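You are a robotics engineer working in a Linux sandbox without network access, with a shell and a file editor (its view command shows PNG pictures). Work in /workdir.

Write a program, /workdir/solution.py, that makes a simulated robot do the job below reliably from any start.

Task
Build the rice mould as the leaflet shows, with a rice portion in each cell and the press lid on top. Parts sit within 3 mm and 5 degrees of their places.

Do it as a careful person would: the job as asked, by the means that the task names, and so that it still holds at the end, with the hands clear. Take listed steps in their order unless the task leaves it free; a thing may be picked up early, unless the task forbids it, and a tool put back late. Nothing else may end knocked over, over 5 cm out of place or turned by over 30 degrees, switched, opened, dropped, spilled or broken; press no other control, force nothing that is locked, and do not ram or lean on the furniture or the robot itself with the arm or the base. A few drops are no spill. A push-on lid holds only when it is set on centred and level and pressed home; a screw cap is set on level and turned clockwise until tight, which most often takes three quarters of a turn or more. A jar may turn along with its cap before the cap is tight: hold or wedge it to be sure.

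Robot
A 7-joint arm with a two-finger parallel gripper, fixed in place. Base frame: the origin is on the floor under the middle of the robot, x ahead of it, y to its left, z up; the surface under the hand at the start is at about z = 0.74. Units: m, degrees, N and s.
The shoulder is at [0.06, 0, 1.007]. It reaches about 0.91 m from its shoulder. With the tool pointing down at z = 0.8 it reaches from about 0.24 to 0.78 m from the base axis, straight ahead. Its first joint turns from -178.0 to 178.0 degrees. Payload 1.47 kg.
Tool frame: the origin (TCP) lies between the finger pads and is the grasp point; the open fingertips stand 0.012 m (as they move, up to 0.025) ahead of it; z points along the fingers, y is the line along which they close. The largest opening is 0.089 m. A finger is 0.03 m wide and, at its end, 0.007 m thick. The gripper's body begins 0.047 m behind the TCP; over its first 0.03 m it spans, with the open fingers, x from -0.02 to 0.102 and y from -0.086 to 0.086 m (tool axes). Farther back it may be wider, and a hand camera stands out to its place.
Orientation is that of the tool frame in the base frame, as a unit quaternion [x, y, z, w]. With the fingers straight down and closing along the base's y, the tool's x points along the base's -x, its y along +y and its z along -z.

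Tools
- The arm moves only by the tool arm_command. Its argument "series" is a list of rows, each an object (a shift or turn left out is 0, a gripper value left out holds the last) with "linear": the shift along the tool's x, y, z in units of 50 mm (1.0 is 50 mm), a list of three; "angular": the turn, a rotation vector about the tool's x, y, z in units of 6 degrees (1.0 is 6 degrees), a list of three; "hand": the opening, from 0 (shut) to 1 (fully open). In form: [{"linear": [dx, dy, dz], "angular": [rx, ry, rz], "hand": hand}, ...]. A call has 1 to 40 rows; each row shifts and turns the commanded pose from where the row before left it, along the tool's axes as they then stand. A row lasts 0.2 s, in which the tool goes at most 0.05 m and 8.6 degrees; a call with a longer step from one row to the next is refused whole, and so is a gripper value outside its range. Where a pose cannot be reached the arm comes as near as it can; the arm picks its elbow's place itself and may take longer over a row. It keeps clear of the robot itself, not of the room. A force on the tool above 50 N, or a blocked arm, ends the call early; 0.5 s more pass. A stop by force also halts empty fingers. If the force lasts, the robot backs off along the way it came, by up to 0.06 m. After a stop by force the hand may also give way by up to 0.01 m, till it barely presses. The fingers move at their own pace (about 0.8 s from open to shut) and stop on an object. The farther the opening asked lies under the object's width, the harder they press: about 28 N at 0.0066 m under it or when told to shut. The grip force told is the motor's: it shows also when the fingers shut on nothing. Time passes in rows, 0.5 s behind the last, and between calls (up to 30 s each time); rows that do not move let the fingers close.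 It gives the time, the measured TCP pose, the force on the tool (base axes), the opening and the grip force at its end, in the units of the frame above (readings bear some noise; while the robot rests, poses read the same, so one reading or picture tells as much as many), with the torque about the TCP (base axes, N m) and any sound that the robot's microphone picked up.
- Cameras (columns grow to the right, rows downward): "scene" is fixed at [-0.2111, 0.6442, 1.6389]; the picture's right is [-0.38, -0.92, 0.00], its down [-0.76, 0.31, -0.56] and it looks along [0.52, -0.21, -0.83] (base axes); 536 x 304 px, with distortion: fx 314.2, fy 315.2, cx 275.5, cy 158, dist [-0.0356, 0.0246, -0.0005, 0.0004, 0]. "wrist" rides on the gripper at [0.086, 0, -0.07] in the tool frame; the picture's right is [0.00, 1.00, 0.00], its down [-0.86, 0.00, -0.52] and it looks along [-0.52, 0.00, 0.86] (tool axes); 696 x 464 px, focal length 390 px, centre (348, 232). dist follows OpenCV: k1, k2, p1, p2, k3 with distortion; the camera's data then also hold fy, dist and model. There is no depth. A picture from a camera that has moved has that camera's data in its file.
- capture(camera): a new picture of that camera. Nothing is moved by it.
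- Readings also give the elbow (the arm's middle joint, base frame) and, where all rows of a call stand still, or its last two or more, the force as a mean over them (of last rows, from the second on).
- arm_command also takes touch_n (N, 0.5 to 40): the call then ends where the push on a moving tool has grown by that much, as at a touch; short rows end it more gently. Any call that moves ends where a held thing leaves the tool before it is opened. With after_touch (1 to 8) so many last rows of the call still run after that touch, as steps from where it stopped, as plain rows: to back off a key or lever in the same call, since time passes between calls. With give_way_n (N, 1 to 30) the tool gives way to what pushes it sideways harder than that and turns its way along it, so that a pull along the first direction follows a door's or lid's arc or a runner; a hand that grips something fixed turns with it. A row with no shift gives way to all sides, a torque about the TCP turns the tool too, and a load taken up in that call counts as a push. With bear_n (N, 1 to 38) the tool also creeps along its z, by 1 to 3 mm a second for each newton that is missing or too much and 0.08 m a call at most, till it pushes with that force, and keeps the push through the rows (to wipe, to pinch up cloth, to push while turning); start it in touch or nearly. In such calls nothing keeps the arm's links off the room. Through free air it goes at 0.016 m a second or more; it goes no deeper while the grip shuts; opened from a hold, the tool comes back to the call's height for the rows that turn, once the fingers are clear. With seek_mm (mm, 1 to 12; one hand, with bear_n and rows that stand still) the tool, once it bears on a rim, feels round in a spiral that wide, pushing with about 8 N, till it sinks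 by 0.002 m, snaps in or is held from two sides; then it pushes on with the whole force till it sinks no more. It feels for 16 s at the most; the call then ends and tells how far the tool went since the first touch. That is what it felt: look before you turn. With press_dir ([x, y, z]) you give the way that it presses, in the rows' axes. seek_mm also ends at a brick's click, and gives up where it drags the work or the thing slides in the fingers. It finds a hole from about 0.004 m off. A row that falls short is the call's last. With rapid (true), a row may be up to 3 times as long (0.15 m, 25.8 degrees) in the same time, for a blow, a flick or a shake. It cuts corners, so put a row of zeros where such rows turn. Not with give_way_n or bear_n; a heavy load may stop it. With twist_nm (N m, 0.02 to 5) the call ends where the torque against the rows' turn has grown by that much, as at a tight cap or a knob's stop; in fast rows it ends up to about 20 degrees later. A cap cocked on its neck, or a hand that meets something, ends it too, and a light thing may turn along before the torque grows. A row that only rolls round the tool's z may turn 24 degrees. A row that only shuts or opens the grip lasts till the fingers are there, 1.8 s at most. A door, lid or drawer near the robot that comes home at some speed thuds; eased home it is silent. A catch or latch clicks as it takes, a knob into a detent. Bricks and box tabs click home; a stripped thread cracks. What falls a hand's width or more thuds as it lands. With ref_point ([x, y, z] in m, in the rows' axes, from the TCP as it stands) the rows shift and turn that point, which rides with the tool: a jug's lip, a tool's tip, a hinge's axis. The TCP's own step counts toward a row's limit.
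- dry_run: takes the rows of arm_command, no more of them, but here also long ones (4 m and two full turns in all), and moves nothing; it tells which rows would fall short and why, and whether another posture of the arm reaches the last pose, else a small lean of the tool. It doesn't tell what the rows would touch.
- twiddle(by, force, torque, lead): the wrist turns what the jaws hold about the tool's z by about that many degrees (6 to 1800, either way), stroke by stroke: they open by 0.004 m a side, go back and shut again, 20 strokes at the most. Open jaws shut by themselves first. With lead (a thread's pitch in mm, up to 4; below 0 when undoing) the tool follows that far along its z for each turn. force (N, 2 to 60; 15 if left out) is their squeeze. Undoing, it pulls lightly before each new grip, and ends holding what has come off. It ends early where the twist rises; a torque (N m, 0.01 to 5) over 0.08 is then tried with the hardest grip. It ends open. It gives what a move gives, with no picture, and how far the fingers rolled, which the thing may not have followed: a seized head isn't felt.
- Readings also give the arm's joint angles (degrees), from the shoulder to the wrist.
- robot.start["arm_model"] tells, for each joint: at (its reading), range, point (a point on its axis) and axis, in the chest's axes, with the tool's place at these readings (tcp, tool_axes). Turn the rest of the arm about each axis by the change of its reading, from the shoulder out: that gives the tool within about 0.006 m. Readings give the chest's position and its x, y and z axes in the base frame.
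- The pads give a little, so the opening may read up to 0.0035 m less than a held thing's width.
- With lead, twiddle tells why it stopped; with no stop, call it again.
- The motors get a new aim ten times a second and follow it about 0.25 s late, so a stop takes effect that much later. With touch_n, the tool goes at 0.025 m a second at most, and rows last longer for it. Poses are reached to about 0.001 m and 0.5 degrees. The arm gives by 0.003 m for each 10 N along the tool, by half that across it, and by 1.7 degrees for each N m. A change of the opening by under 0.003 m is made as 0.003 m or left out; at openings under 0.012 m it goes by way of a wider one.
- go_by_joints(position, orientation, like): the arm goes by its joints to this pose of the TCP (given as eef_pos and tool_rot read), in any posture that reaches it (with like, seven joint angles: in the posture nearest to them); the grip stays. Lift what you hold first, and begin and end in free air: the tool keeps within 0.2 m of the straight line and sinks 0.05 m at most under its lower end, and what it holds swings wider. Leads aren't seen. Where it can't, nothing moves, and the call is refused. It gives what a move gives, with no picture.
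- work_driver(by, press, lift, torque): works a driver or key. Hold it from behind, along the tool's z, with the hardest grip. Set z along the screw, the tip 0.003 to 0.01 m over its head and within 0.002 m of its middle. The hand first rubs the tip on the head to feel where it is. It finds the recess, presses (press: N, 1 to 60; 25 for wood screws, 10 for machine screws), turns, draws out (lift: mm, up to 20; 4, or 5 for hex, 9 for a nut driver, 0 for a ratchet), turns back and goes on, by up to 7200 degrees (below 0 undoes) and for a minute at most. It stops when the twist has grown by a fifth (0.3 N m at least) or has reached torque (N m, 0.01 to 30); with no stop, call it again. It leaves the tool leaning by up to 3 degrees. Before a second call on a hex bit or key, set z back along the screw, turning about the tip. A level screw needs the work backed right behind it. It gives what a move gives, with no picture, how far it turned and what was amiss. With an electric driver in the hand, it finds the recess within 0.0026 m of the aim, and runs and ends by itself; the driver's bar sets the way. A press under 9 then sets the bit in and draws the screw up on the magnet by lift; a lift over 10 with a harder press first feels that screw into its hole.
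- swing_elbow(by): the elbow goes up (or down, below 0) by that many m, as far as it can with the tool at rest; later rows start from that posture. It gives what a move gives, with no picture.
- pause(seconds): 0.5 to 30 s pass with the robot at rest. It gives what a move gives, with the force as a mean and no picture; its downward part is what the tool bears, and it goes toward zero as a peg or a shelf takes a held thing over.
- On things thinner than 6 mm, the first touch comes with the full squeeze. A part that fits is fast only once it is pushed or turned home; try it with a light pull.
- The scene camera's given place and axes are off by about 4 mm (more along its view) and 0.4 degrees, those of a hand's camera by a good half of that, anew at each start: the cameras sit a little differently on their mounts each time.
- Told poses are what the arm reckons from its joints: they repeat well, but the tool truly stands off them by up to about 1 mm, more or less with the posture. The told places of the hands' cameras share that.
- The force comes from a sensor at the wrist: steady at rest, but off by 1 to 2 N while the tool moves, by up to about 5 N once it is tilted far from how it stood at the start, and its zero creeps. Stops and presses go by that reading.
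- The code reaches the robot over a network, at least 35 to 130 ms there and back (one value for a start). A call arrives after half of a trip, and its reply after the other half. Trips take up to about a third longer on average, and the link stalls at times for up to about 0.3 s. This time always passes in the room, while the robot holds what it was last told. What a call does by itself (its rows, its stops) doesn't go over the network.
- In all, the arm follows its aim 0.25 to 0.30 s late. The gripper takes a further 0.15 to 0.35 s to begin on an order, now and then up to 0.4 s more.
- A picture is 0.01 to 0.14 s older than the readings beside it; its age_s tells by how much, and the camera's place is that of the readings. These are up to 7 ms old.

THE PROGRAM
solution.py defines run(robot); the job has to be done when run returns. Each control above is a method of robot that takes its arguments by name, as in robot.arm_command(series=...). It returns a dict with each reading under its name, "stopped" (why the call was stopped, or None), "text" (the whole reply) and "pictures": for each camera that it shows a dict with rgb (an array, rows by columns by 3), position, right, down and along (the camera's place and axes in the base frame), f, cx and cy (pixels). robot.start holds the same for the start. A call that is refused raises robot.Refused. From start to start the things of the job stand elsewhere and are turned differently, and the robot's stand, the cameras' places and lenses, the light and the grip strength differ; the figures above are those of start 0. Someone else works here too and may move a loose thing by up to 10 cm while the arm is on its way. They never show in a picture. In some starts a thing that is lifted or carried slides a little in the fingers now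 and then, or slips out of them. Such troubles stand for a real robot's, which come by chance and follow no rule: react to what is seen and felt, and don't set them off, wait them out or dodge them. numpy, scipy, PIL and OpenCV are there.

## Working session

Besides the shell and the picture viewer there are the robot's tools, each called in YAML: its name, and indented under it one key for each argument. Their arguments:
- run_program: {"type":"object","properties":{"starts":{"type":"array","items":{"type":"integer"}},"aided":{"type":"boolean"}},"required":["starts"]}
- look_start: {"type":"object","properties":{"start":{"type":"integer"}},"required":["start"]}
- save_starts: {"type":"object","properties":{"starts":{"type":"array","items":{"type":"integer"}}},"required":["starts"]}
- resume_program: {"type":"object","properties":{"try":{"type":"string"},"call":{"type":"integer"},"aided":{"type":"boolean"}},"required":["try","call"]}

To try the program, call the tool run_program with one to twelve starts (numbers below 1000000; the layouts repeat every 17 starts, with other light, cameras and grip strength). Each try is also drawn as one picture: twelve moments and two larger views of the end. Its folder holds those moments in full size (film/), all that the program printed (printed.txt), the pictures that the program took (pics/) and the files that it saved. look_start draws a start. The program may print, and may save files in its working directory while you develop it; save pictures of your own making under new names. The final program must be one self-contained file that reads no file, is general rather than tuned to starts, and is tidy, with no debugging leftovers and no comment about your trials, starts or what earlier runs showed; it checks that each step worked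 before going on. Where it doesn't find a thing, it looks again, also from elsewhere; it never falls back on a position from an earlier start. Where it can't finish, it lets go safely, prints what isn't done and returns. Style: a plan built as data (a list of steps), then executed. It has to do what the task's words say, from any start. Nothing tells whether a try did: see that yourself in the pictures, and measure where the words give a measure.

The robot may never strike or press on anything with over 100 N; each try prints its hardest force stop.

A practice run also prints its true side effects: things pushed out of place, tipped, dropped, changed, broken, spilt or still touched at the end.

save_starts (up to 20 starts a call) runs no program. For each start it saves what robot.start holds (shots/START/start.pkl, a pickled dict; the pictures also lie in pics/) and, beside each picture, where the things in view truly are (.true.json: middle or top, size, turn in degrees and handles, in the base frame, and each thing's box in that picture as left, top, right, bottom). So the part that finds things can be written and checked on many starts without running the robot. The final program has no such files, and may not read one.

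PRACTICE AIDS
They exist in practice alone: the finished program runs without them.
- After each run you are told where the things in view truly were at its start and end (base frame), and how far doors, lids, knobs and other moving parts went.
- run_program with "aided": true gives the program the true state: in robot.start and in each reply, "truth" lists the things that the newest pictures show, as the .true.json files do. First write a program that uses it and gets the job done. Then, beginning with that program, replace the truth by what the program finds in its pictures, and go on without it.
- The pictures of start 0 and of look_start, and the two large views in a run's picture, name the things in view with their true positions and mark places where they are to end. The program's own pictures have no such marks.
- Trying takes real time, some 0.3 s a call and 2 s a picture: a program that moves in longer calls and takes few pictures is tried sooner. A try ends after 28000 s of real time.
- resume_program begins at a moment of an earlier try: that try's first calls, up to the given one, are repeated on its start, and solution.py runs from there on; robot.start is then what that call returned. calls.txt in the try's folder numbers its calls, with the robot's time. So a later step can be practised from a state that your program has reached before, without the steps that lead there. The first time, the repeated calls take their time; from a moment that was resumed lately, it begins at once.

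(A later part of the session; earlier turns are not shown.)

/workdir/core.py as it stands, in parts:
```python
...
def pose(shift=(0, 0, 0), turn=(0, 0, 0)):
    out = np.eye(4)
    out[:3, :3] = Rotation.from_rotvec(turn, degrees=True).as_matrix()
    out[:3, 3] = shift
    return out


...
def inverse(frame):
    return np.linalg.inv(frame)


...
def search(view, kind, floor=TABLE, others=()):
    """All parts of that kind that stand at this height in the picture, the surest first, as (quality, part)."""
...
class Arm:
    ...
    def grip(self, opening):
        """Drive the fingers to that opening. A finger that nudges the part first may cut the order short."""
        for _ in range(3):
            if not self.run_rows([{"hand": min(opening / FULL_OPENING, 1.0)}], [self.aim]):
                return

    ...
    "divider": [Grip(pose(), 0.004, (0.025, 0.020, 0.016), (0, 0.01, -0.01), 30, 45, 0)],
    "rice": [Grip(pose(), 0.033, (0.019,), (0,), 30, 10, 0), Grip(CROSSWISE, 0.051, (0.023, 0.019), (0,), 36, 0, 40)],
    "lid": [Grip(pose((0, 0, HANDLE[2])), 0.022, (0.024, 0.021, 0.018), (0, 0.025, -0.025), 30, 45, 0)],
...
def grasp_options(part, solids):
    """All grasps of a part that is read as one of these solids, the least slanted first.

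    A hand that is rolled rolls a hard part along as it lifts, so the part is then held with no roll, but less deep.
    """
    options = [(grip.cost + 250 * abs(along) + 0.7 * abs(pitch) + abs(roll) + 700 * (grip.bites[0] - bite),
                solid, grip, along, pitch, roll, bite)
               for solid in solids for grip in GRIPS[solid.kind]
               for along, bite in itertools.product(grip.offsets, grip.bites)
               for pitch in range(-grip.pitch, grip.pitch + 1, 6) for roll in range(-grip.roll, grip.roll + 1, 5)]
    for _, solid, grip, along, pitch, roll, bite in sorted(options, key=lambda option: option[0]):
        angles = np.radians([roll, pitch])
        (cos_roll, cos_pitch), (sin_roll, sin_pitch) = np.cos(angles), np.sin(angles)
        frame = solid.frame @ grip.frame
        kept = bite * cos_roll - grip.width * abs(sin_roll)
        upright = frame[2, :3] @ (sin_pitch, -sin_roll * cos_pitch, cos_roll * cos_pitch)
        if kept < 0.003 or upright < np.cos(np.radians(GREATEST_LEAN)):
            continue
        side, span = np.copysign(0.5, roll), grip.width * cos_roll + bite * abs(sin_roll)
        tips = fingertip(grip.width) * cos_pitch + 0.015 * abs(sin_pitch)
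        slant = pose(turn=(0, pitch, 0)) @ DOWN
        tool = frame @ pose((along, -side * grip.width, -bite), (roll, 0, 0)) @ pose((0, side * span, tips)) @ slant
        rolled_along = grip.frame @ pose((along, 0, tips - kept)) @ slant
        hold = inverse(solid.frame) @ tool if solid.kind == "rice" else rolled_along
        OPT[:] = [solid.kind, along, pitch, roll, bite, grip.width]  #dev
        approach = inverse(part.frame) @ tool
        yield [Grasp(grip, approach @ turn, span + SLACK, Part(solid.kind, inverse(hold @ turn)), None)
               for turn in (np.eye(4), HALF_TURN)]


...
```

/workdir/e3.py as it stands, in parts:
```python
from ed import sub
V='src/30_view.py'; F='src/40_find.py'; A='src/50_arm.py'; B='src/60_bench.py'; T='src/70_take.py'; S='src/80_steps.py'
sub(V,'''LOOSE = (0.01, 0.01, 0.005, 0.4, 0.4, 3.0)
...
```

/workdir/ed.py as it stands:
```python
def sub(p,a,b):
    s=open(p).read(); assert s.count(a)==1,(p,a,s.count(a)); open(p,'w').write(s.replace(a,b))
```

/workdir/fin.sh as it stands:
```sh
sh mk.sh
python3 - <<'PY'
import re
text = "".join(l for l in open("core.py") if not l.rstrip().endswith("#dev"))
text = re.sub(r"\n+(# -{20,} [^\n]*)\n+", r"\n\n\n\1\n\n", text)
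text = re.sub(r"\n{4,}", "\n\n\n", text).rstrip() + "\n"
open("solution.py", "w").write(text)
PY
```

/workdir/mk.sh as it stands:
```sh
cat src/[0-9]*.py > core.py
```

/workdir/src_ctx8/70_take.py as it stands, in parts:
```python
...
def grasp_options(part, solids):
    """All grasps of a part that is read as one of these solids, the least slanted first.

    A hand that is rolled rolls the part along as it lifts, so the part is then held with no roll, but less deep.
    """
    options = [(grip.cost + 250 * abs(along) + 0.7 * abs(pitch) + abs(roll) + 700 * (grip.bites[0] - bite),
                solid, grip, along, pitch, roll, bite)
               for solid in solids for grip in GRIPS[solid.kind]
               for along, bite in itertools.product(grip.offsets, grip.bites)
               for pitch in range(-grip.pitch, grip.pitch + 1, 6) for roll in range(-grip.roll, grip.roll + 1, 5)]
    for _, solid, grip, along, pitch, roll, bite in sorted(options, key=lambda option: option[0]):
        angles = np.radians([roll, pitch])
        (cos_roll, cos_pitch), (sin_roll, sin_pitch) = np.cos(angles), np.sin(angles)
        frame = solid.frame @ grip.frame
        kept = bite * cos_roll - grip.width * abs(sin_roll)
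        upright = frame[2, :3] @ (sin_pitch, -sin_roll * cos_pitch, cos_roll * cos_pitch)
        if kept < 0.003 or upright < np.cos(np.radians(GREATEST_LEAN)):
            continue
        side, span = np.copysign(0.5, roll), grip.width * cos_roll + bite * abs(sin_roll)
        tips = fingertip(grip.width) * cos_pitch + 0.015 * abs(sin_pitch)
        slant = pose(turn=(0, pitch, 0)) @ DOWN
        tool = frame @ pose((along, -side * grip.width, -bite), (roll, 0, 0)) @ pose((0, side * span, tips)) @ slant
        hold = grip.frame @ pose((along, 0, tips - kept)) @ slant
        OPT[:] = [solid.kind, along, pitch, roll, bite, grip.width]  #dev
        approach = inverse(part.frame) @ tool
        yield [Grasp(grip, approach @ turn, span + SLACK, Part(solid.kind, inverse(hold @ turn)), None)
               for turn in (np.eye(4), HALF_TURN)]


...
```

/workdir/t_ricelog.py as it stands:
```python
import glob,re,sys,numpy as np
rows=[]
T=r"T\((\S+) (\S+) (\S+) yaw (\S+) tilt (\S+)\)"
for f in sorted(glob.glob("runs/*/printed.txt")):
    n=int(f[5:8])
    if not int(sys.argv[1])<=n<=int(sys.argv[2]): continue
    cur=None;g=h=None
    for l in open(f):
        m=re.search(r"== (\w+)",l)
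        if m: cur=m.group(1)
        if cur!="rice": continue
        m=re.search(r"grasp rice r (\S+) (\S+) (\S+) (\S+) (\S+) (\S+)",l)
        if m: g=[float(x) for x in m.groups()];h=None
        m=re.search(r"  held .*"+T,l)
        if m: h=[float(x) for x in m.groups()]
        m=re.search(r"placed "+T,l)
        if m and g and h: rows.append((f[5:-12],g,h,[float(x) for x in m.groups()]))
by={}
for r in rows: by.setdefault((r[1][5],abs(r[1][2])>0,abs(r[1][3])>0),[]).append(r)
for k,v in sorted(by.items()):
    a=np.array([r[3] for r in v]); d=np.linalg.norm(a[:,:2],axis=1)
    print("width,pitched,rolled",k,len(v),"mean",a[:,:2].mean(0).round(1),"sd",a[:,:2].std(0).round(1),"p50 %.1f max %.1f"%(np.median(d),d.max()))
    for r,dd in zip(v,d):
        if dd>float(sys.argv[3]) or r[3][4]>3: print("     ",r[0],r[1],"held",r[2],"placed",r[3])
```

run_program:
  starts: [44,10,163,170]
  aided: true

```text
start 44: the program ran to its end; ended at 495 s after 342 calls; force stops 0; side effects: none; picture: runs/050_start44/film.png
truly, at the start (base frame, m): mould base middle [0.526, -0.09, 0.753], turned -50.0 degrees; slotted wall middle [0.766, 0.162, 0.765], turned -93.0 degrees; slotted wall middle [0.718, 0.193, 0.765], turned 88.0 degrees; divider middle [0.512, 0.285, 0.772], turned -61.0 degrees; divider middle [0.53, 0.253, 0.772], turned -61.0 degrees; divider middle [0.548, 0.222, 0.772], turned -61.0 degrees; divider middle [0.565, 0.19, 0.772], turned -61.0 degrees; divider middle [0.583, 0.159, 0.772], turned -61.0 degrees; divider middle [0.601, 0.128, 0.772], turned -61.0 degrees; rice portion middle [0.555, -0.38, 0.76], turned -74.0 degrees; rice portion middle [0.575, -0.448, 0.76], turned -74.0 degrees; rice portion middle [0.594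, -0.515, 0.76], turned -74.0 degrees; rice portion middle [0.644, -0.391, 0.76], turned -74.0 degrees; rice portion middle [0.663, -0.458, 0.76], turned -74.0 degrees; press lid middle [0.815, -0.126, 0.764], turned -101.0 degrees; red tray middle [0.614, -0.436, 0.745], turned -74.0 degrees
truly, at the end (base frame, m): mould base middle [0.526, -0.09, 0.753], turned -50.0 degrees; slotted wall middle [0.5, -0.113, 0.781], turned 130.0 degrees; slotted wall middle [0.553, -0.068, 0.781], turned -50.0 degrees; divider middle [0.452, -0.003, 0.786], turned -50.0 degrees; press lid middle [0.525, -0.091, 0.824], turned 130.0 degrees; divider rack middle [0.556, 0.207, 0.751], turned -61.0 degrees; red tray middle [0.614, -0.436, 0.745], turned -74.0 degrees

start 10: the program ran to its end; ended at 521 s after 347 calls; force stops 0; side effects: none; picture: runs/050_start10/film.png
truly, at the start (base frame, m): mould base middle [0.526, -0.09, 0.753], turned -50.0 degrees; slotted wall middle [0.766, 0.162, 0.765], turned -93.0 degrees; slotted wall middle [0.718, 0.193, 0.765], turned 88.0 degrees; divider middle [0.512, 0.285, 0.772], turned -61.0 degrees; divider middle [0.53, 0.253, 0.772], turned -61.0 degrees; divider middle [0.548, 0.222, 0.772], turned -61.0 degrees; divider middle [0.565, 0.19, 0.772], turned -61.0 degrees; divider middle [0.583, 0.159, 0.772], turned -61.0 degrees; divider middle [0.601, 0.128, 0.772], turned -61.0 degrees; rice portion middle [0.555, -0.38, 0.76], turned -74.0 degrees; rice portion middle [0.575, -0.448, 0.76], turned -74.0 degrees; rice portion middle [0.594, -0.515, 0.76], turned -74.0 degrees; rice portion middle [0.644, -0.391, 0.76], turned -74.0 degrees; rice portion middle [0.663, -0.458, 0.76],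 turned -74.0 degrees; press lid middle [0.815, -0.126, 0.764], turned -101.0 degrees; divider rack middle [0.556, 0.206, 0.751], turned -61.0 degrees
truly, at the end (base frame, m): mould base middle [0.526, -0.09, 0.753], turned -50.0 degrees; slotted wall middle [0.5, -0.113, 0.781], turned 130.0 degrees; slotted wall middle [0.553, -0.068, 0.781], turned -50.0 degrees; press lid middle [0.526, -0.091, 0.824], turned 130.0 degrees; divider rack middle [0.556, 0.206, 0.751], turned -61.0 degrees; red tray middle [0.614, -0.436, 0.745], turned -74.0 degrees

start 163: the program ran to its end; ended at 510 s after 325 calls; force stops 0; side effects: none; picture: runs/050_start163/film.png
truly, at the start (base frame, m): mould base middle [0.526, -0.09, 0.753], turned -50.0 degrees; slotted wall middle [0.766, 0.162, 0.765], turned -93.0 degrees; slotted wall middle [0.718, 0.193, 0.765], turned 88.0 degrees; divider middle [0.512, 0.285, 0.772], turned -61.0 degrees; divider middle [0.53, 0.253, 0.772], turned -61.0 degrees; divider middle [0.548, 0.222, 0.772], turned -61.0 degrees; divider middle [0.565, 0.19, 0.772], turned -61.0 degrees; divider middle [0.583, 0.159, 0.772], turned -61.0 degrees; divider middle [0.601, 0.128, 0.772], turned -61.0 degrees; rice portion middle [0.555, -0.38, 0.76], turned -74.0 degrees; rice portion middle [0.575, -0.448, 0.76], turned -74.0 degrees; rice portion middle [0.594, -0.515, 0.76], turned -74.0 degrees; rice portion middle [0.644, -0.391, 0.76], turned -74.0 degrees; rice portion middle [0.663, -0.458, 0.76], turned -74.0 degrees; press lid middle [0.815, -0.126, 0.764], turned -101.0 degrees; divider rack middle [0.556, 0.206, 0.751], turned -61.0 degrees
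truly, at the end (base frame, m): mould base middle [0.526, -0.09, 0.753], turned -50.0 degrees; slotted wall middle [0.5, -0.113, 0.781], turned 130.0 degrees; slotted wall middle [0.553, -0.068, 0.781], turned -50.0 degrees; press lid middle [0.526, -0.092, 0.824], turned 130.0 degrees; divider rack middle [0.556, 0.206, 0.751], turned -61.0 degrees; red tray middle [0.614, -0.436, 0.745], turned -74.0 degrees

start 170: the program ran to its end; ended at 474 s after 324 calls; force stops 0; side effects: none; picture: runs/050_start170/film.png
truly, at the start (base frame, m): mould base middle [0.352, 0.315, 0.753], turned -56.0 degrees; slotted wall middle [0.33, 0.713, 0.765], turned -55.0 degrees; slotted wall middle [0.261, 0.631, 0.765], turned 149.0 degrees; divider middle [0.121, 0.64, 0.772], turned -46.0 degrees; divider middle [0.146, 0.614, 0.772], turned -46.0 degrees; divider middle [0.171, 0.588, 0.772], turned -46.0 degrees; divider middle [0.196, 0.562, 0.772], turned -46.0 degrees; divider middle [0.221, 0.536, 0.772], turned -46.0 degrees; divider middle [0.246, 0.51, 0.772], turned -46.0 degrees; rice portion middle [0.645, 0.139, 0.76], turned -18.0 degrees; rice portion middle [0.711, 0.118, 0.76], turned -18.0 degrees; rice portion middle [0.778, 0.096, 0.76], turned -18.0 degrees; rice portion middle [0.703, 0.206, 0.76], turned -18.0 degrees; rice portion middle [0.77, 0.185, 0.76], turned -18.0 degrees; press lid middle [0.536, 0.483, 0.764], turned 118.0 degrees; divider rack middle [0.183, 0.575, 0.751], turned -46.0 degrees
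truly, at the end (base frame, m): mould base middle [0.352, 0.315, 0.753], turned -56.0 degrees; slotted wall middle [0.382, 0.334, 0.781], turned -56.0 degrees; slotted wall middle [0.324, 0.295, 0.781], turned 124.0 degrees; divider middle [0.417, 0.22, 0.786], turned -56.0 degrees; press lid middle [0.353, 0.315, 0.824], turned 124.0 degrees; divider rack middle [0.184, 0.574, 0.751], turned -46.0 degrees
```

```bash
cd /workdir && python t_ricelog.py 50 50 0.0; grep -H -E "TROUBLE|Not done" runs/050_*/printed.txt | cut -c1-150; grep "let go" runs/050_start10/printed.txt | tail -11
```

```text
width,pitched,rolled (0.033, False, False) 13 mean [0.1 0. ] sd [0.9 0.5] p50 0.8 max 2.2
      050_start10 [0.629, 0.0, 0.0, 0.0, 0.019, 0.033] held [0.4, -0.3, 0.8, 0.0, 0.0] placed [0.4, -0.8, -0.5, 0.0, 0.0]
      050_start10 [0.687, 0.0, 0.0, 0.0, 0.019, 0.033] held [0.6, -0.8, -0.5, -0.0, 0.0] placed [0.4, -0.3, -0.5, 1.0, 0.0]
      050_start10 [0.708, 0.0, 0.0, 0.0, 0.019, 0.033] held [1.3, -0.1, -0.0, -0.0, 0.0] placed [1.5, 0.1, -0.5, 0.0, 0.0]
      050_start163 [0.626, 0.0, 0.0, 0.0, 0.019, 0.033] held [-0.1, 0.5, 0.4, 0.0, 0.0] placed [-0.2, 0.0, -0.5, -0.0, 0.0]
      050_start163 [0.684, 0.0, 0.0, 0.0, 0.019, 0.033] held [-0.0, 0.7, -0.7, 0.0, 1.0] placed [0.8, 0.8, -0.5, 0.0, 0.0]
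      050_start163 [0.705, 0.0, 0.0, 0.0, 0.019, 0.033] held [0.4, 0.5, -0.6, 0.0, 0.0] placed [0.7, 1.1, -0.5, -1.0, 0.0]
      050_start170 [0.604, 0.0, 0.0, 0.0, 0.019, 0.033] held [-1.1, 0.8, 0.7, 0.0, 0.0] placed [0.0, -0.2, -0.5, 0.0, 0.0]
      050_start170 [0.666, 0.0, 0.0, 0.0, 0.019, 0.033] held [-1.0, 0.4, 0.2, -0.0, 1.0] placed [0.7, -0.3, -0.5, 0.0, 0.0]
      050_start170 [0.68, 0.0, 0.0, 0.0, 0.019, 0.033] held [-1.0, 0.3, 0.4, 0.0, 1.0] placed [0.8, -0.1, -0.5, 0.0, 0.0]
      050_start44 [0.626, 0.0, 0.0, 0.0, 0.019, 0.033] held [-0.5, 0.2, -0.5, -0.0, 0.0] placed [-0.3, 0.6, -0.5, 1.0, 0.0]
      050_start44 [0.684, 0.0, 0.0, 0.0, 0.019, 0.033] held [-1.5, 0.3, -0.2, -0.0, 0.0] placed [-2.1, -0.5, -0.5, 1.0, 0.0]
      050_start44 [0.705, 0.0, 0.0, 0.0, 0.019, 0.033] held [-0.4, 0.4, 0.4, -0.0, 0.0] placed [-0.3, -0.3, -0.5, -0.0, 0.0]
      050_start44 [0.69, 0.0, 0.0, 0.0, 0.019, 0.033] held [-1.4, 0.6, 0.2, -0.0, 0.0] placed [-1.0, 0.2, -0.5, 1.0, 0.0]
width,pitched,rolled (0.033, False, True) 2 mean [0.3 4.4] sd [0.  0.6] p50 4.4 max 4.9
      050_start170 [0.728, 0.0, 0.0, -5.0, 0.019, 0.033] held [-0.1, 0.0, 1.0, 0.0, 0.0] placed [0.3, 3.8, -0.5, 0.0, 0.0]
      050_start170 [0.738, 0.0, 0.0, -5.0, 0.019, 0.033] held [-0.5, -0.2, 1.5, 0.0, 0.0] placed [0.3, 4.9, -0.5, 0.0, 0.0]
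width,pitched,rolled (0.033, True, True) 5 mean [2.2 4.3] sd [1.5 0.9] p50 5.4 max 6.4
      050_start10 [0.747, 0.0, 6.0, 5.0, 0.019, 0.033] held [1.7, 0.3, -0.1, 0.0, 0.0] placed [3.2, 4.4, -0.5, 1.0, 0.0]
      050_start10 [0.763, 0.0, 12.0, 5.0, 0.019, 0.033] held [1.1, -0.4, 1.2, 0.0, 1.0] placed [3.5, 4.3, 0.5, 0.0, 7.0]
      050_start163 [0.744, 0.0, 6.0, 5.0, 0.019, 0.033] held [0.0, 1.0, -0.2, 0.0, 1.0] placed [2.2, 3.9, -0.5, 1.0, 0.0]
      050_start163 [0.76, 0.0, 12.0, 5.0, 0.019, 0.033] held [-0.0, 0.3, 0.3, 0.0, 0.0] placed [2.7, 5.8, -0.5, -0.0, 0.0]
      050_start44 [0.744, 0.0, 6.0, 5.0, 0.019, 0.033] held [-1.2, 0.6, 2.0, 1.0, 1.0] placed [-0.8, 2.9, -0.5, -0.0, 0.0]
runs/050_start10/printed.txt: 115.8 TROUBLE the base is not where it was
runs/050_start44/printed.txt: 413.6 TROUBLE the rice is not in the fingers
 353.2   let go 0.035 0.1 [0.4, 0.1, 0.8]
 354.6   let go 0.0376 0.1 [0.4, 0.1, 0.5]
 381.0   let go 0.035 0.0 [0.3, 0.2, 0.7]
 382.4   let go 0.038 0.1 [0.0, 0.1, 0.3]
 410.3   let go 0.035 0.0 [0.4, -0.1, 0.4]
 411.7   let go 0.038 0.0 [0.2, 0.1, 0.3]
 440.8   let go 0.0353 0.1 [0.2, 0.2, 0.6]
 442.1   let go 0.038 0.0 [0.3, 0.3, 0.7]
 471.4   let go 0.0346 0.0 [0.4, 0.1, 1.0]
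 472.8   let go 0.0376 0.0 [0.3, 0.3, 0.8]
 513.5   let go 0.0376 0.1 [0.2, 0.0, 0.7]
```

```bash
cd /workdir && python - <<'E'
from ed import sub
sub('src/70_take.py','''(0.019,), (0,), 30, 10, 0)''','''(0.019,), (0,), 30, 0, 0)''')
sub('src/70_take.py','''        rolled_along = grip.frame @ pose((along, 0, tips - kept)) @ slant
        hold = inverse(solid.frame) @ tool if solid.kind == "rice" else rolled_along
''','''        hold = grip.frame @ pose((along, 0, tips - kept)) @ slant
''')
sub('src/70_take.py','''rolls a hard part along as it lifts''','''rolls the part along as it lifts''')
E
sh mk.sh; cp core.py solution.py
```

```text
(no output)
```

run_program:
  starts: [44,10,163,180,146,170]
  aided: true

```text
start 44: the program ran to its end; ended at 474 s after 328 calls; force stops 0; side effects: none; picture: runs/051_start44/film.png
truly, at the start (base frame, m): mould base middle [0.526, -0.09, 0.753], turned -50.0 degrees; slotted wall middle [0.766, 0.162, 0.765], turned -93.0 degrees; slotted wall middle [0.718, 0.193, 0.765], turned 88.0 degrees; divider middle [0.512, 0.285, 0.772], turned -61.0 degrees; divider middle [0.53, 0.253, 0.772], turned -61.0 degrees; divider middle [0.548, 0.222, 0.772], turned -61.0 degrees; divider middle [0.565, 0.19, 0.772], turned -61.0 degrees; divider middle [0.583, 0.159, 0.772], turned -61.0 degrees; divider middle [0.601, 0.128, 0.772], turned -61.0 degrees; rice portion middle [0.555, -0.38, 0.76], turned -74.0 degrees; rice portion middle [0.575, -0.448, 0.76], turned -74.0 degrees; rice portion middle [0.594, -0.515, 0.76], turned -74.0 degrees; rice portion middle [0.644, -0.391, 0.76], turned -74.0 degrees; rice portion middle [0.663, -0.458, 0.76], turned -74.0 degrees; press lid middle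 [0.815, -0.126, 0.764], turned -101.0 degrees; red tray middle [0.614, -0.436, 0.745], turned -74.0 degrees
truly, at the end (base frame, m): mould base middle [0.526, -0.09, 0.753], turned -50.0 degrees; slotted wall middle [0.5, -0.114, 0.781], turned 130.0 degrees; slotted wall middle [0.554, -0.068, 0.781], turned -50.0 degrees; divider middle [0.452, -0.003, 0.786], turned -50.0 degrees; press lid middle [0.526, -0.092, 0.824], turned 130.0 degrees; divider rack middle [0.556, 0.207, 0.751], turned -61.0 degrees; red tray middle [0.614, -0.436, 0.745], turned -74.0 degrees

start 10: the program ran to its end; ended at 502 s after 337 calls; force stops 0; side effects: none; picture: runs/051_start10/film.png
truly, at the start (base frame, m): mould base middle [0.526, -0.09, 0.753], turned -50.0 degrees; slotted wall middle [0.766, 0.162, 0.765], turned -93.0 degrees; slotted wall middle [0.718, 0.193, 0.765], turned 88.0 degrees; divider middle [0.512, 0.285, 0.772], turned -61.0 degrees; divider middle [0.53, 0.253, 0.772], turned -61.0 degrees; divider middle [0.548, 0.222, 0.772], turned -61.0 degrees; divider middle [0.565, 0.19, 0.772], turned -61.0 degrees; divider middle [0.583, 0.159, 0.772], turned -61.0 degrees; divider middle [0.601, 0.128, 0.772], turned -61.0 degrees; rice portion middle [0.555, -0.38, 0.76], turned -74.0 degrees; rice portion middle [0.575, -0.448, 0.76], turned -74.0 degrees; rice portion middle [0.594, -0.515, 0.76], turned -74.0 degrees; rice portion middle [0.644, -0.391, 0.76], turned -74.0 degrees; rice portion middle [0.663, -0.458, 0.76], turned -74.0 degrees; press lid middle [0.815, -0.126, 0.764], turned -101.0 degrees; divider rack middle [0.556, 0.206, 0.751], turned -61.0 degrees
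truly, at the end (base frame, m): mould base middle [0.526, -0.09, 0.753], turned -50.0 degrees; slotted wall middle [0.5, -0.113, 0.781], turned 130.0 degrees; slotted wall middle [0.554, -0.068, 0.781], turned -50.0 degrees; press lid middle [0.526, -0.091, 0.824], turned 130.0 degrees; divider rack middle [0.557, 0.206, 0.751], turned -61.0 degrees; red tray middle [0.614, -0.436, 0.745], turned -74.0 degrees

start 163: the program ran to its end; ended at 521 s after 328 calls; force stops 0; side effects: none; picture: runs/051_start163/film.png
truly, at the start (base frame, m): mould base middle [0.526, -0.09, 0.753], turned -50.0 degrees; slotted wall middle [0.766, 0.162, 0.765], turned -93.0 degrees; slotted wall middle [0.718, 0.193, 0.765], turned 88.0 degrees; divider middle [0.512, 0.285, 0.772], turned -61.0 degrees; divider middle [0.53, 0.253, 0.772], turned -61.0 degrees; divider middle [0.548, 0.222, 0.772], turned -61.0 degrees; divider middle [0.565, 0.19, 0.772], turned -61.0 degrees; divider middle [0.583, 0.159, 0.772], turned -61.0 degrees; divider middle [0.601, 0.128, 0.772], turned -61.0 degrees; rice portion middle [0.555, -0.38, 0.76], turned -74.0 degrees; rice portion middle [0.575, -0.448, 0.76], turned -74.0 degrees; rice portion middle [0.594, -0.515, 0.76], turned -74.0 degrees; rice portion middle [0.644, -0.391, 0.76], turned -74.0 degrees; rice portion middle [0.663, -0.458, 0.76], turned -74.0 degrees; press lid middle [0.815, -0.126, 0.764], turned -101.0 degrees; divider rack middle [0.556, 0.206, 0.751], turned -61.0 degrees
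truly, at the end (base frame, m): mould base middle [0.526, -0.09, 0.753], turned -50.0 degrees; slotted wall middle [0.5, -0.113, 0.781], turned 130.0 degrees; slotted wall middle [0.553, -0.068, 0.781], turned -50.0 degrees; press lid middle [0.526, -0.091, 0.824], turned 130.0 degrees; divider rack middle [0.556, 0.206, 0.751], turned -61.0 degrees; red tray middle [0.614, -0.436, 0.745], turned -74.0 degrees

start 180: the program ran to its end; ended at 528 s after 350 calls; force stops 0; side effects: none; picture: runs/051_start180/film.png
truly, at the start (base frame, m): mould base middle [0.526, -0.09, 0.753], turned -50.0 degrees; slotted wall middle [0.766, 0.162, 0.765], turned -93.0 degrees; slotted wall middle [0.718, 0.193, 0.765], turned 88.0 degrees; divider middle [0.512, 0.285, 0.772], turned -61.0 degrees; divider middle [0.53, 0.253, 0.772], turned -61.0 degrees; divider middle [0.548, 0.222, 0.772], turned -61.0 degrees; divider middle [0.565, 0.19, 0.772], turned -61.0 degrees; divider middle [0.583, 0.159, 0.772], turned -61.0 degrees; divider middle [0.601, 0.128, 0.772], turned -61.0 degrees; rice portion middle [0.555, -0.38, 0.76], turned -74.0 degrees; rice portion middle [0.575, -0.448, 0.76], turned -74.0 degrees; rice portion middle [0.594, -0.515, 0.76], turned -74.0 degrees; rice portion middle [0.644, -0.391, 0.76], turned -74.0 degrees; rice portion middle [0.663, -0.458, 0.76], turned -74.0 degrees; press lid middle [0.815, -0.126, 0.764], turned -101.0 degrees; divider rack middle [0.556, 0.206, 0.751], turned -61.0 degrees
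truly, at the end (base frame, m): mould base middle [0.526, -0.09, 0.753], turned -50.0 degrees; slotted wall middle [0.5, -0.113, 0.781], turned 130.0 degrees; slotted wall middle [0.553, -0.068, 0.781], turned -50.0 degrees; press lid middle [0.526, -0.091, 0.824], turned 130.0 degrees; divider rack middle [0.556, 0.206, 0.751], turned -61.0 degrees; red tray middle [0.614, -0.436, 0.745], turned -74.0 degrees

start 146: the program ran to its end; ended at 487 s after 336 calls; force stops 0; side effects: none; picture: runs/051_start146/film.png
truly, at the start (base frame, m): mould base middle [0.526, -0.09, 0.753], turned -50.0 degrees; slotted wall middle [0.766, 0.162, 0.765], turned -93.0 degrees; slotted wall middle [0.718, 0.193, 0.765], turned 88.0 degrees; divider middle [0.512, 0.285, 0.772], turned -61.0 degrees; divider middle [0.53, 0.253, 0.772], turned -61.0 degrees; divider middle [0.548, 0.222, 0.772], turned -61.0 degrees; divider middle [0.565, 0.19, 0.772], turned -61.0 degrees; divider middle [0.583, 0.159, 0.772], turned -61.0 degrees; divider middle [0.601, 0.128, 0.772], turned -61.0 degrees; rice portion middle [0.555, -0.38, 0.76], turned -74.0 degrees; rice portion middle [0.575, -0.448, 0.76], turned -74.0 degrees; rice portion middle [0.594, -0.515, 0.76], turned -74.0 degrees; rice portion middle [0.644, -0.391, 0.76], turned -74.0 degrees; rice portion middle [0.663, -0.458, 0.76], turned -74.0 degrees; press lid middle [0.815, -0.126, 0.764], turned -101.0 degrees; divider rack middle [0.556, 0.206, 0.751], turned -61.0 degrees
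truly, at the end (base frame, m): mould base middle [0.526, -0.09, 0.753], turned -50.0 degrees; slotted wall middle [0.5, -0.114, 0.781], turned 130.0 degrees; slotted wall middle [0.553, -0.068, 0.781], turned -50.0 degrees; press lid middle [0.526, -0.092, 0.824], turned 130.0 degrees; divider rack middle [0.556, 0.207, 0.751], turned -61.0 degrees; red tray middle [0.614, -0.436, 0.745], turned -74.0 degrees

start 170: the program ran to its end; ended at 492 s after 324 calls; force stops 0; side effects: none; picture: runs/051_start170/film.png
truly, at the start (base frame, m): mould base middle [0.352, 0.315, 0.753], turned -56.0 degrees; slotted wall middle [0.33, 0.713, 0.765], turned -55.0 degrees; slotted wall middle [0.261, 0.631, 0.765], turned 149.0 degrees; divider middle [0.121, 0.64, 0.772], turned -46.0 degrees; divider middle [0.146, 0.614, 0.772], turned -46.0 degrees; divider middle [0.171, 0.588, 0.772], turned -46.0 degrees; divider middle [0.196, 0.562, 0.772], turned -46.0 degrees; divider middle [0.221, 0.536, 0.772], turned -46.0 degrees; divider middle [0.246, 0.51, 0.772], turned -46.0 degrees; rice portion middle [0.645, 0.139, 0.76], turned -18.0 degrees; rice portion middle [0.711, 0.118, 0.76], turned -18.0 degrees; rice portion middle [0.778, 0.096, 0.76], turned -18.0 degrees; rice portion middle [0.703, 0.206, 0.76], turned -18.0 degrees; rice portion middle [0.77, 0.185, 0.76], turned -18.0 degrees; press lid middle [0.536, 0.483, 0.764], turned 118.0 degrees; divider rack middle [0.183, 0.575, 0.751], turned -46.0 degrees
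truly, at the end (base frame, m): mould base middle [0.352, 0.315, 0.753], turned -56.0 degrees; slotted wall middle [0.382, 0.334, 0.781], turned -56.0 degrees; slotted wall middle [0.324, 0.295, 0.781], turned 124.0 degrees; divider middle [0.417, 0.219, 0.786], turned -56.0 degrees; press lid middle [0.353, 0.315, 0.824], turned 124.0 degrees; divider rack middle [0.185, 0.574, 0.751], turned -46.0 degrees
```

```bash
cd /workdir && python t_ricelog.py 51 51 1.5; grep -H -E "TROUBLE|Not done" runs/051_*/printed.txt | cut -c1-150;  grep -h "grasp rice" runs/051_*/printed.txt | awk '$7!=0 || $10!=0.033' | cut -c1-100 | awk '{printf "%s/%s ", $5,$7}'
```

```text
width,pitched,rolled (0.033, False, False) 18 mean [ 0.1 -0.1] sd [0.6 0.7] p50 0.9 max 1.6
      051_start170 [0.665, 0.0, 0.0, 0.0, 0.019, 0.033] held [-0.4, 0.3, 0.8, 0.0, 0.0] placed [0.4, -1.5, -0.5, -1.0, 0.0]
width,pitched,rolled (0.033, True, False) 12 mean [-0.2  0.4] sd [1.4 1.3] p50 1.6 max 3.6
      051_start146 [0.746, 0.0, 18.0, 0.0, 0.019, 0.033] held [0.1, -0.9, 0.9, 1.0, 0.0] placed [-0.7, -2.6, -0.5, -0.0, 0.0]
      051_start146 [0.761, 0.0, 24.0, 0.0, 0.019, 0.033] held [0.8, -0.6, 0.2, -1.0, 0.0] placed [-3.4, 1.2, -0.5, 7.0, 0.0]
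      051_start163 [0.744, 0.0, 18.0, 0.0, 0.019, 0.033] held [0.6, -0.4, -0.2, 0.0, 0.0] placed [-0.2, 1.8, -0.5, 2.0, 0.0]
      051_start163 [0.761, 0.0, 24.0, 0.0, 0.019, 0.033] held [0.4, 0.3, -0.4, -1.0, 0.0] placed [-2.3, 2.1, -0.5, 2.0, 0.0]
      051_start170 [0.728, 0.0, -12.0, 0.0, 0.019, 0.033] held [-1.7, -0.2, 1.5, 0.0, 0.0] placed [1.8, -0.9, -0.5, -1.0, 0.0]
      051_start44 [0.761, 0.0, 24.0, 0.0, 0.019, 0.033] held [0.1, -0.0, -0.3, -1.0, 0.0] placed [0.2, 2.1, -0.5, 3.0, 0.0]
runs/051_start146/printed.txt:  84.1 TROUBLE a move was stopped: stopped in row 4: the held thing left the tool; th
runs/051_start180/printed.txt: 230.0 TROUBLE a move was stopped: stopped in row 1: the held thing left the tool; th
0.747/18 0.763/24 0.746/18 0.761/24 0.744/18 0.761/24 0.728/-12 0.738/-12 0.746/18 0.762/24 0.744/18 0.761/24 
```

```bash
cd /workdir && python - <<'E'
import glob,re,numpy as np
T=r"T\((\S+) (\S+) (\S+) yaw (\S+) tilt (\S+)\)"
rows=[]
for f in sorted(glob.glob("runs/0[2-5]*/printed.txt")):
    n=int(f[5:8]); cur=None; g=None; ih=None; first=False
    for l in open(f):
        m=re.search(r"== (\w+)",l)
        if m: cur=m.group(1)
        if cur!="rice": continue
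        m=re.search(r"grasp rice r (\S+) (\S+) (\S+) (\S+) (\S+) (\S+)",l)
        if m: g=[float(x) for x in m.groups()]; first=True
        m=re.search(r"inhand .*"+T,l)
        if m: ih=[float(x) for x in m.groups()]
        m=re.search(r"  held \[(\S+) (\S+) (\S+) .*"+T,l)
        if m and g and ih and first and g[5]==0.033 and not (n==45 and g[2]>=18):
            first=False
            d=float(m.group(1))
            raw=d if n<44 else (2*d if abs(d)<2 else d+np.sign(d)*2)
            rows.append((n,f[9:-12],g[2],ih[0],ih[2],ih[4],raw))
a=np.array([r[3:] for r in rows]); print(len(a))
ok=np.abs(a[:,1])<2.2
print('no slide: true x sd %.2f; x - raw sd %.2f; x - raw/2 sd %.2f'%(np.sqrt((a[ok,0]**2).mean()),np.sqrt(((a[ok,0]-a[ok,3])**2).mean()),np.sqrt(((a[ok,0]-a[ok,3]/2)**2).mean())),'max',np.abs(a[ok,0]).max(),np.abs(a[ok,0]-a[ok,3]/2).max())
for r in rows:
    if abs(r[4])>=2.2 or abs(r[3])>2.2 or abs(r[6])>2.5: print(r)
E
```

```text
168
no slide: true x sd 1.60; x - raw sd 1.00; x - raw/2 sd 1.24 max 14.3 11.270000000000001
(28, 'start103', 30.0, 14.3, -0.1, 2.0, 6.06)
(40, 'start146', 6.0, -1.5, 2.7, 5.0, -0.45)
(45, 'start0', 0.0, -0.6, -2.3, 0.0, 1.44)
(45, 'start0', -12.0, -2.8, -1.2, 0.0, -1.74)
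(46, 'start6', 6.0, 2.0, -4.2, 3.0, -1.38)
(48, 'start10', 24.0, 2.6, -0.0, 0.0, 1.86)
(48, 'start10', 30.0, 2.8, 0.6, 2.0, 2.02)
(48, 'start153', 0.0, -0.5, -4.2, 0.0, 2.9)
(48, 'start153', -12.0, -0.9, -4.2, 2.0, 1.74)
(48, 'start44', 0.0, -2.5, -0.2, 0.0, -2.66)
(49, 'start10', 12.0, 2.5, -0.4, 0.0, 0.66)
(49, 'start146', 0.0, 0.7, -8.3, 3.0, np.float64(-4.109999999999999))
(49, 'start44', 0.0, -2.7, 1.7, 0.0, -0.96)
(51, 'start170', -12.0, -2.3, 1.5, 0.0, -1.1)
(51, 'start170', -12.0, -2.4, 1.0, 0.0, -1.1)
(51, 'start180', 0.0, -1.0, -1.0, 0.0, -2.66)
(51, 'start180', 0.0, 1.0, -3.7, 1.0, -1.7)
(51, 'start180', 18.0, 0.7, -4.8, 2.0, -1.48)
```

```bash
cd /workdir && rm -rf src_ctx9 && cp -r src src_ctx9 && sh fin.sh && awk 'length>120' solution.py; python -c "import solution"; grep -nE "note\(|#dev|truth|OPT|CLOCK|dump\(|show\(" solution.py; wc -l solution.py; diff final_041.py solution.py; cp solution.py final_052.py
```

```text
651:def slots_show(view, wall):
688:                quality *= ramp(slots_show(view, part), 0.03, 0.12)
704:                quality *= ramp(slots_show(view, part), 0.03, 0.12)
1891 solution.py
39a40,41
> # A portion's lumpy outline lies askew to its length by this much.
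> RICE_SKEW = 2.7
763c765,766
<             frame = level(*middle[:2], height + SIZE["rice"][2] / 2, np.degrees(np.arctan2(axes[1, 1], axes[0, 1])))
---
>             yaw = np.degrees(np.arctan2(axes[1, 1], axes[0, 1])) - RICE_SKEW
>             frame = level(*middle[:2], height + SIZE["rice"][2] / 2, yaw)
1346c1349
<     "rice": [Grip(pose(), 0.033, (0.019,), (0,), 30, 5, 0), Grip(CROSSWISE, 0.051, (0.023, 0.019), (0,), 36, 5, 40)],
---
>     "rice": [Grip(pose(), 0.033, (0.019,), (0,), 30, 0, 0), Grip(CROSSWISE, 0.051, (0.023, 0.019), (0,), 36, 0, 40)],
1416a1420,1421
>             # A rice portion is measured best from high above it.
>             bonus = 1000 * eye_height if part.kind == "rice" else 0
1421c1426
<                     choices.append((joints.strain(tool, there), grasp._replace(place=place)))
---
>                     choices.append((joints.strain(tool, there) - bonus, grasp._replace(place=place)))
1497c1502
<     """Open the fingers a little, draw them back and open them wide."""
---
>     """Open the fingers a little, draw them back and open them wide. Rice is eased out, so that it falls straight."""
1499c1504,1505
<     arm.grip(bench.grasp.grip.width + (0.007 if bench.held.kind == "rice" else SLACK))
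---
>     for slack in (0.001, 0.0045) if bench.held.kind == "rice" else (SLACK,):
>         arm.grip(bench.grasp.grip.width + slack)
1644c1650,1653
<         return None if slide is None or abs(slide[0]) > 0.012 else held.frame @ pose(apply(grip.frame, slide))
---
>         if slide is None or abs(slide[0]) > 0.012:
>             return None
>         # A slide downward looks just like a small shift along the fingers' width, so only half of that is believed.
>         return held.frame @ pose(apply(grip.frame, slide - np.clip(slide / 2, -0.002, 0.002)))
```

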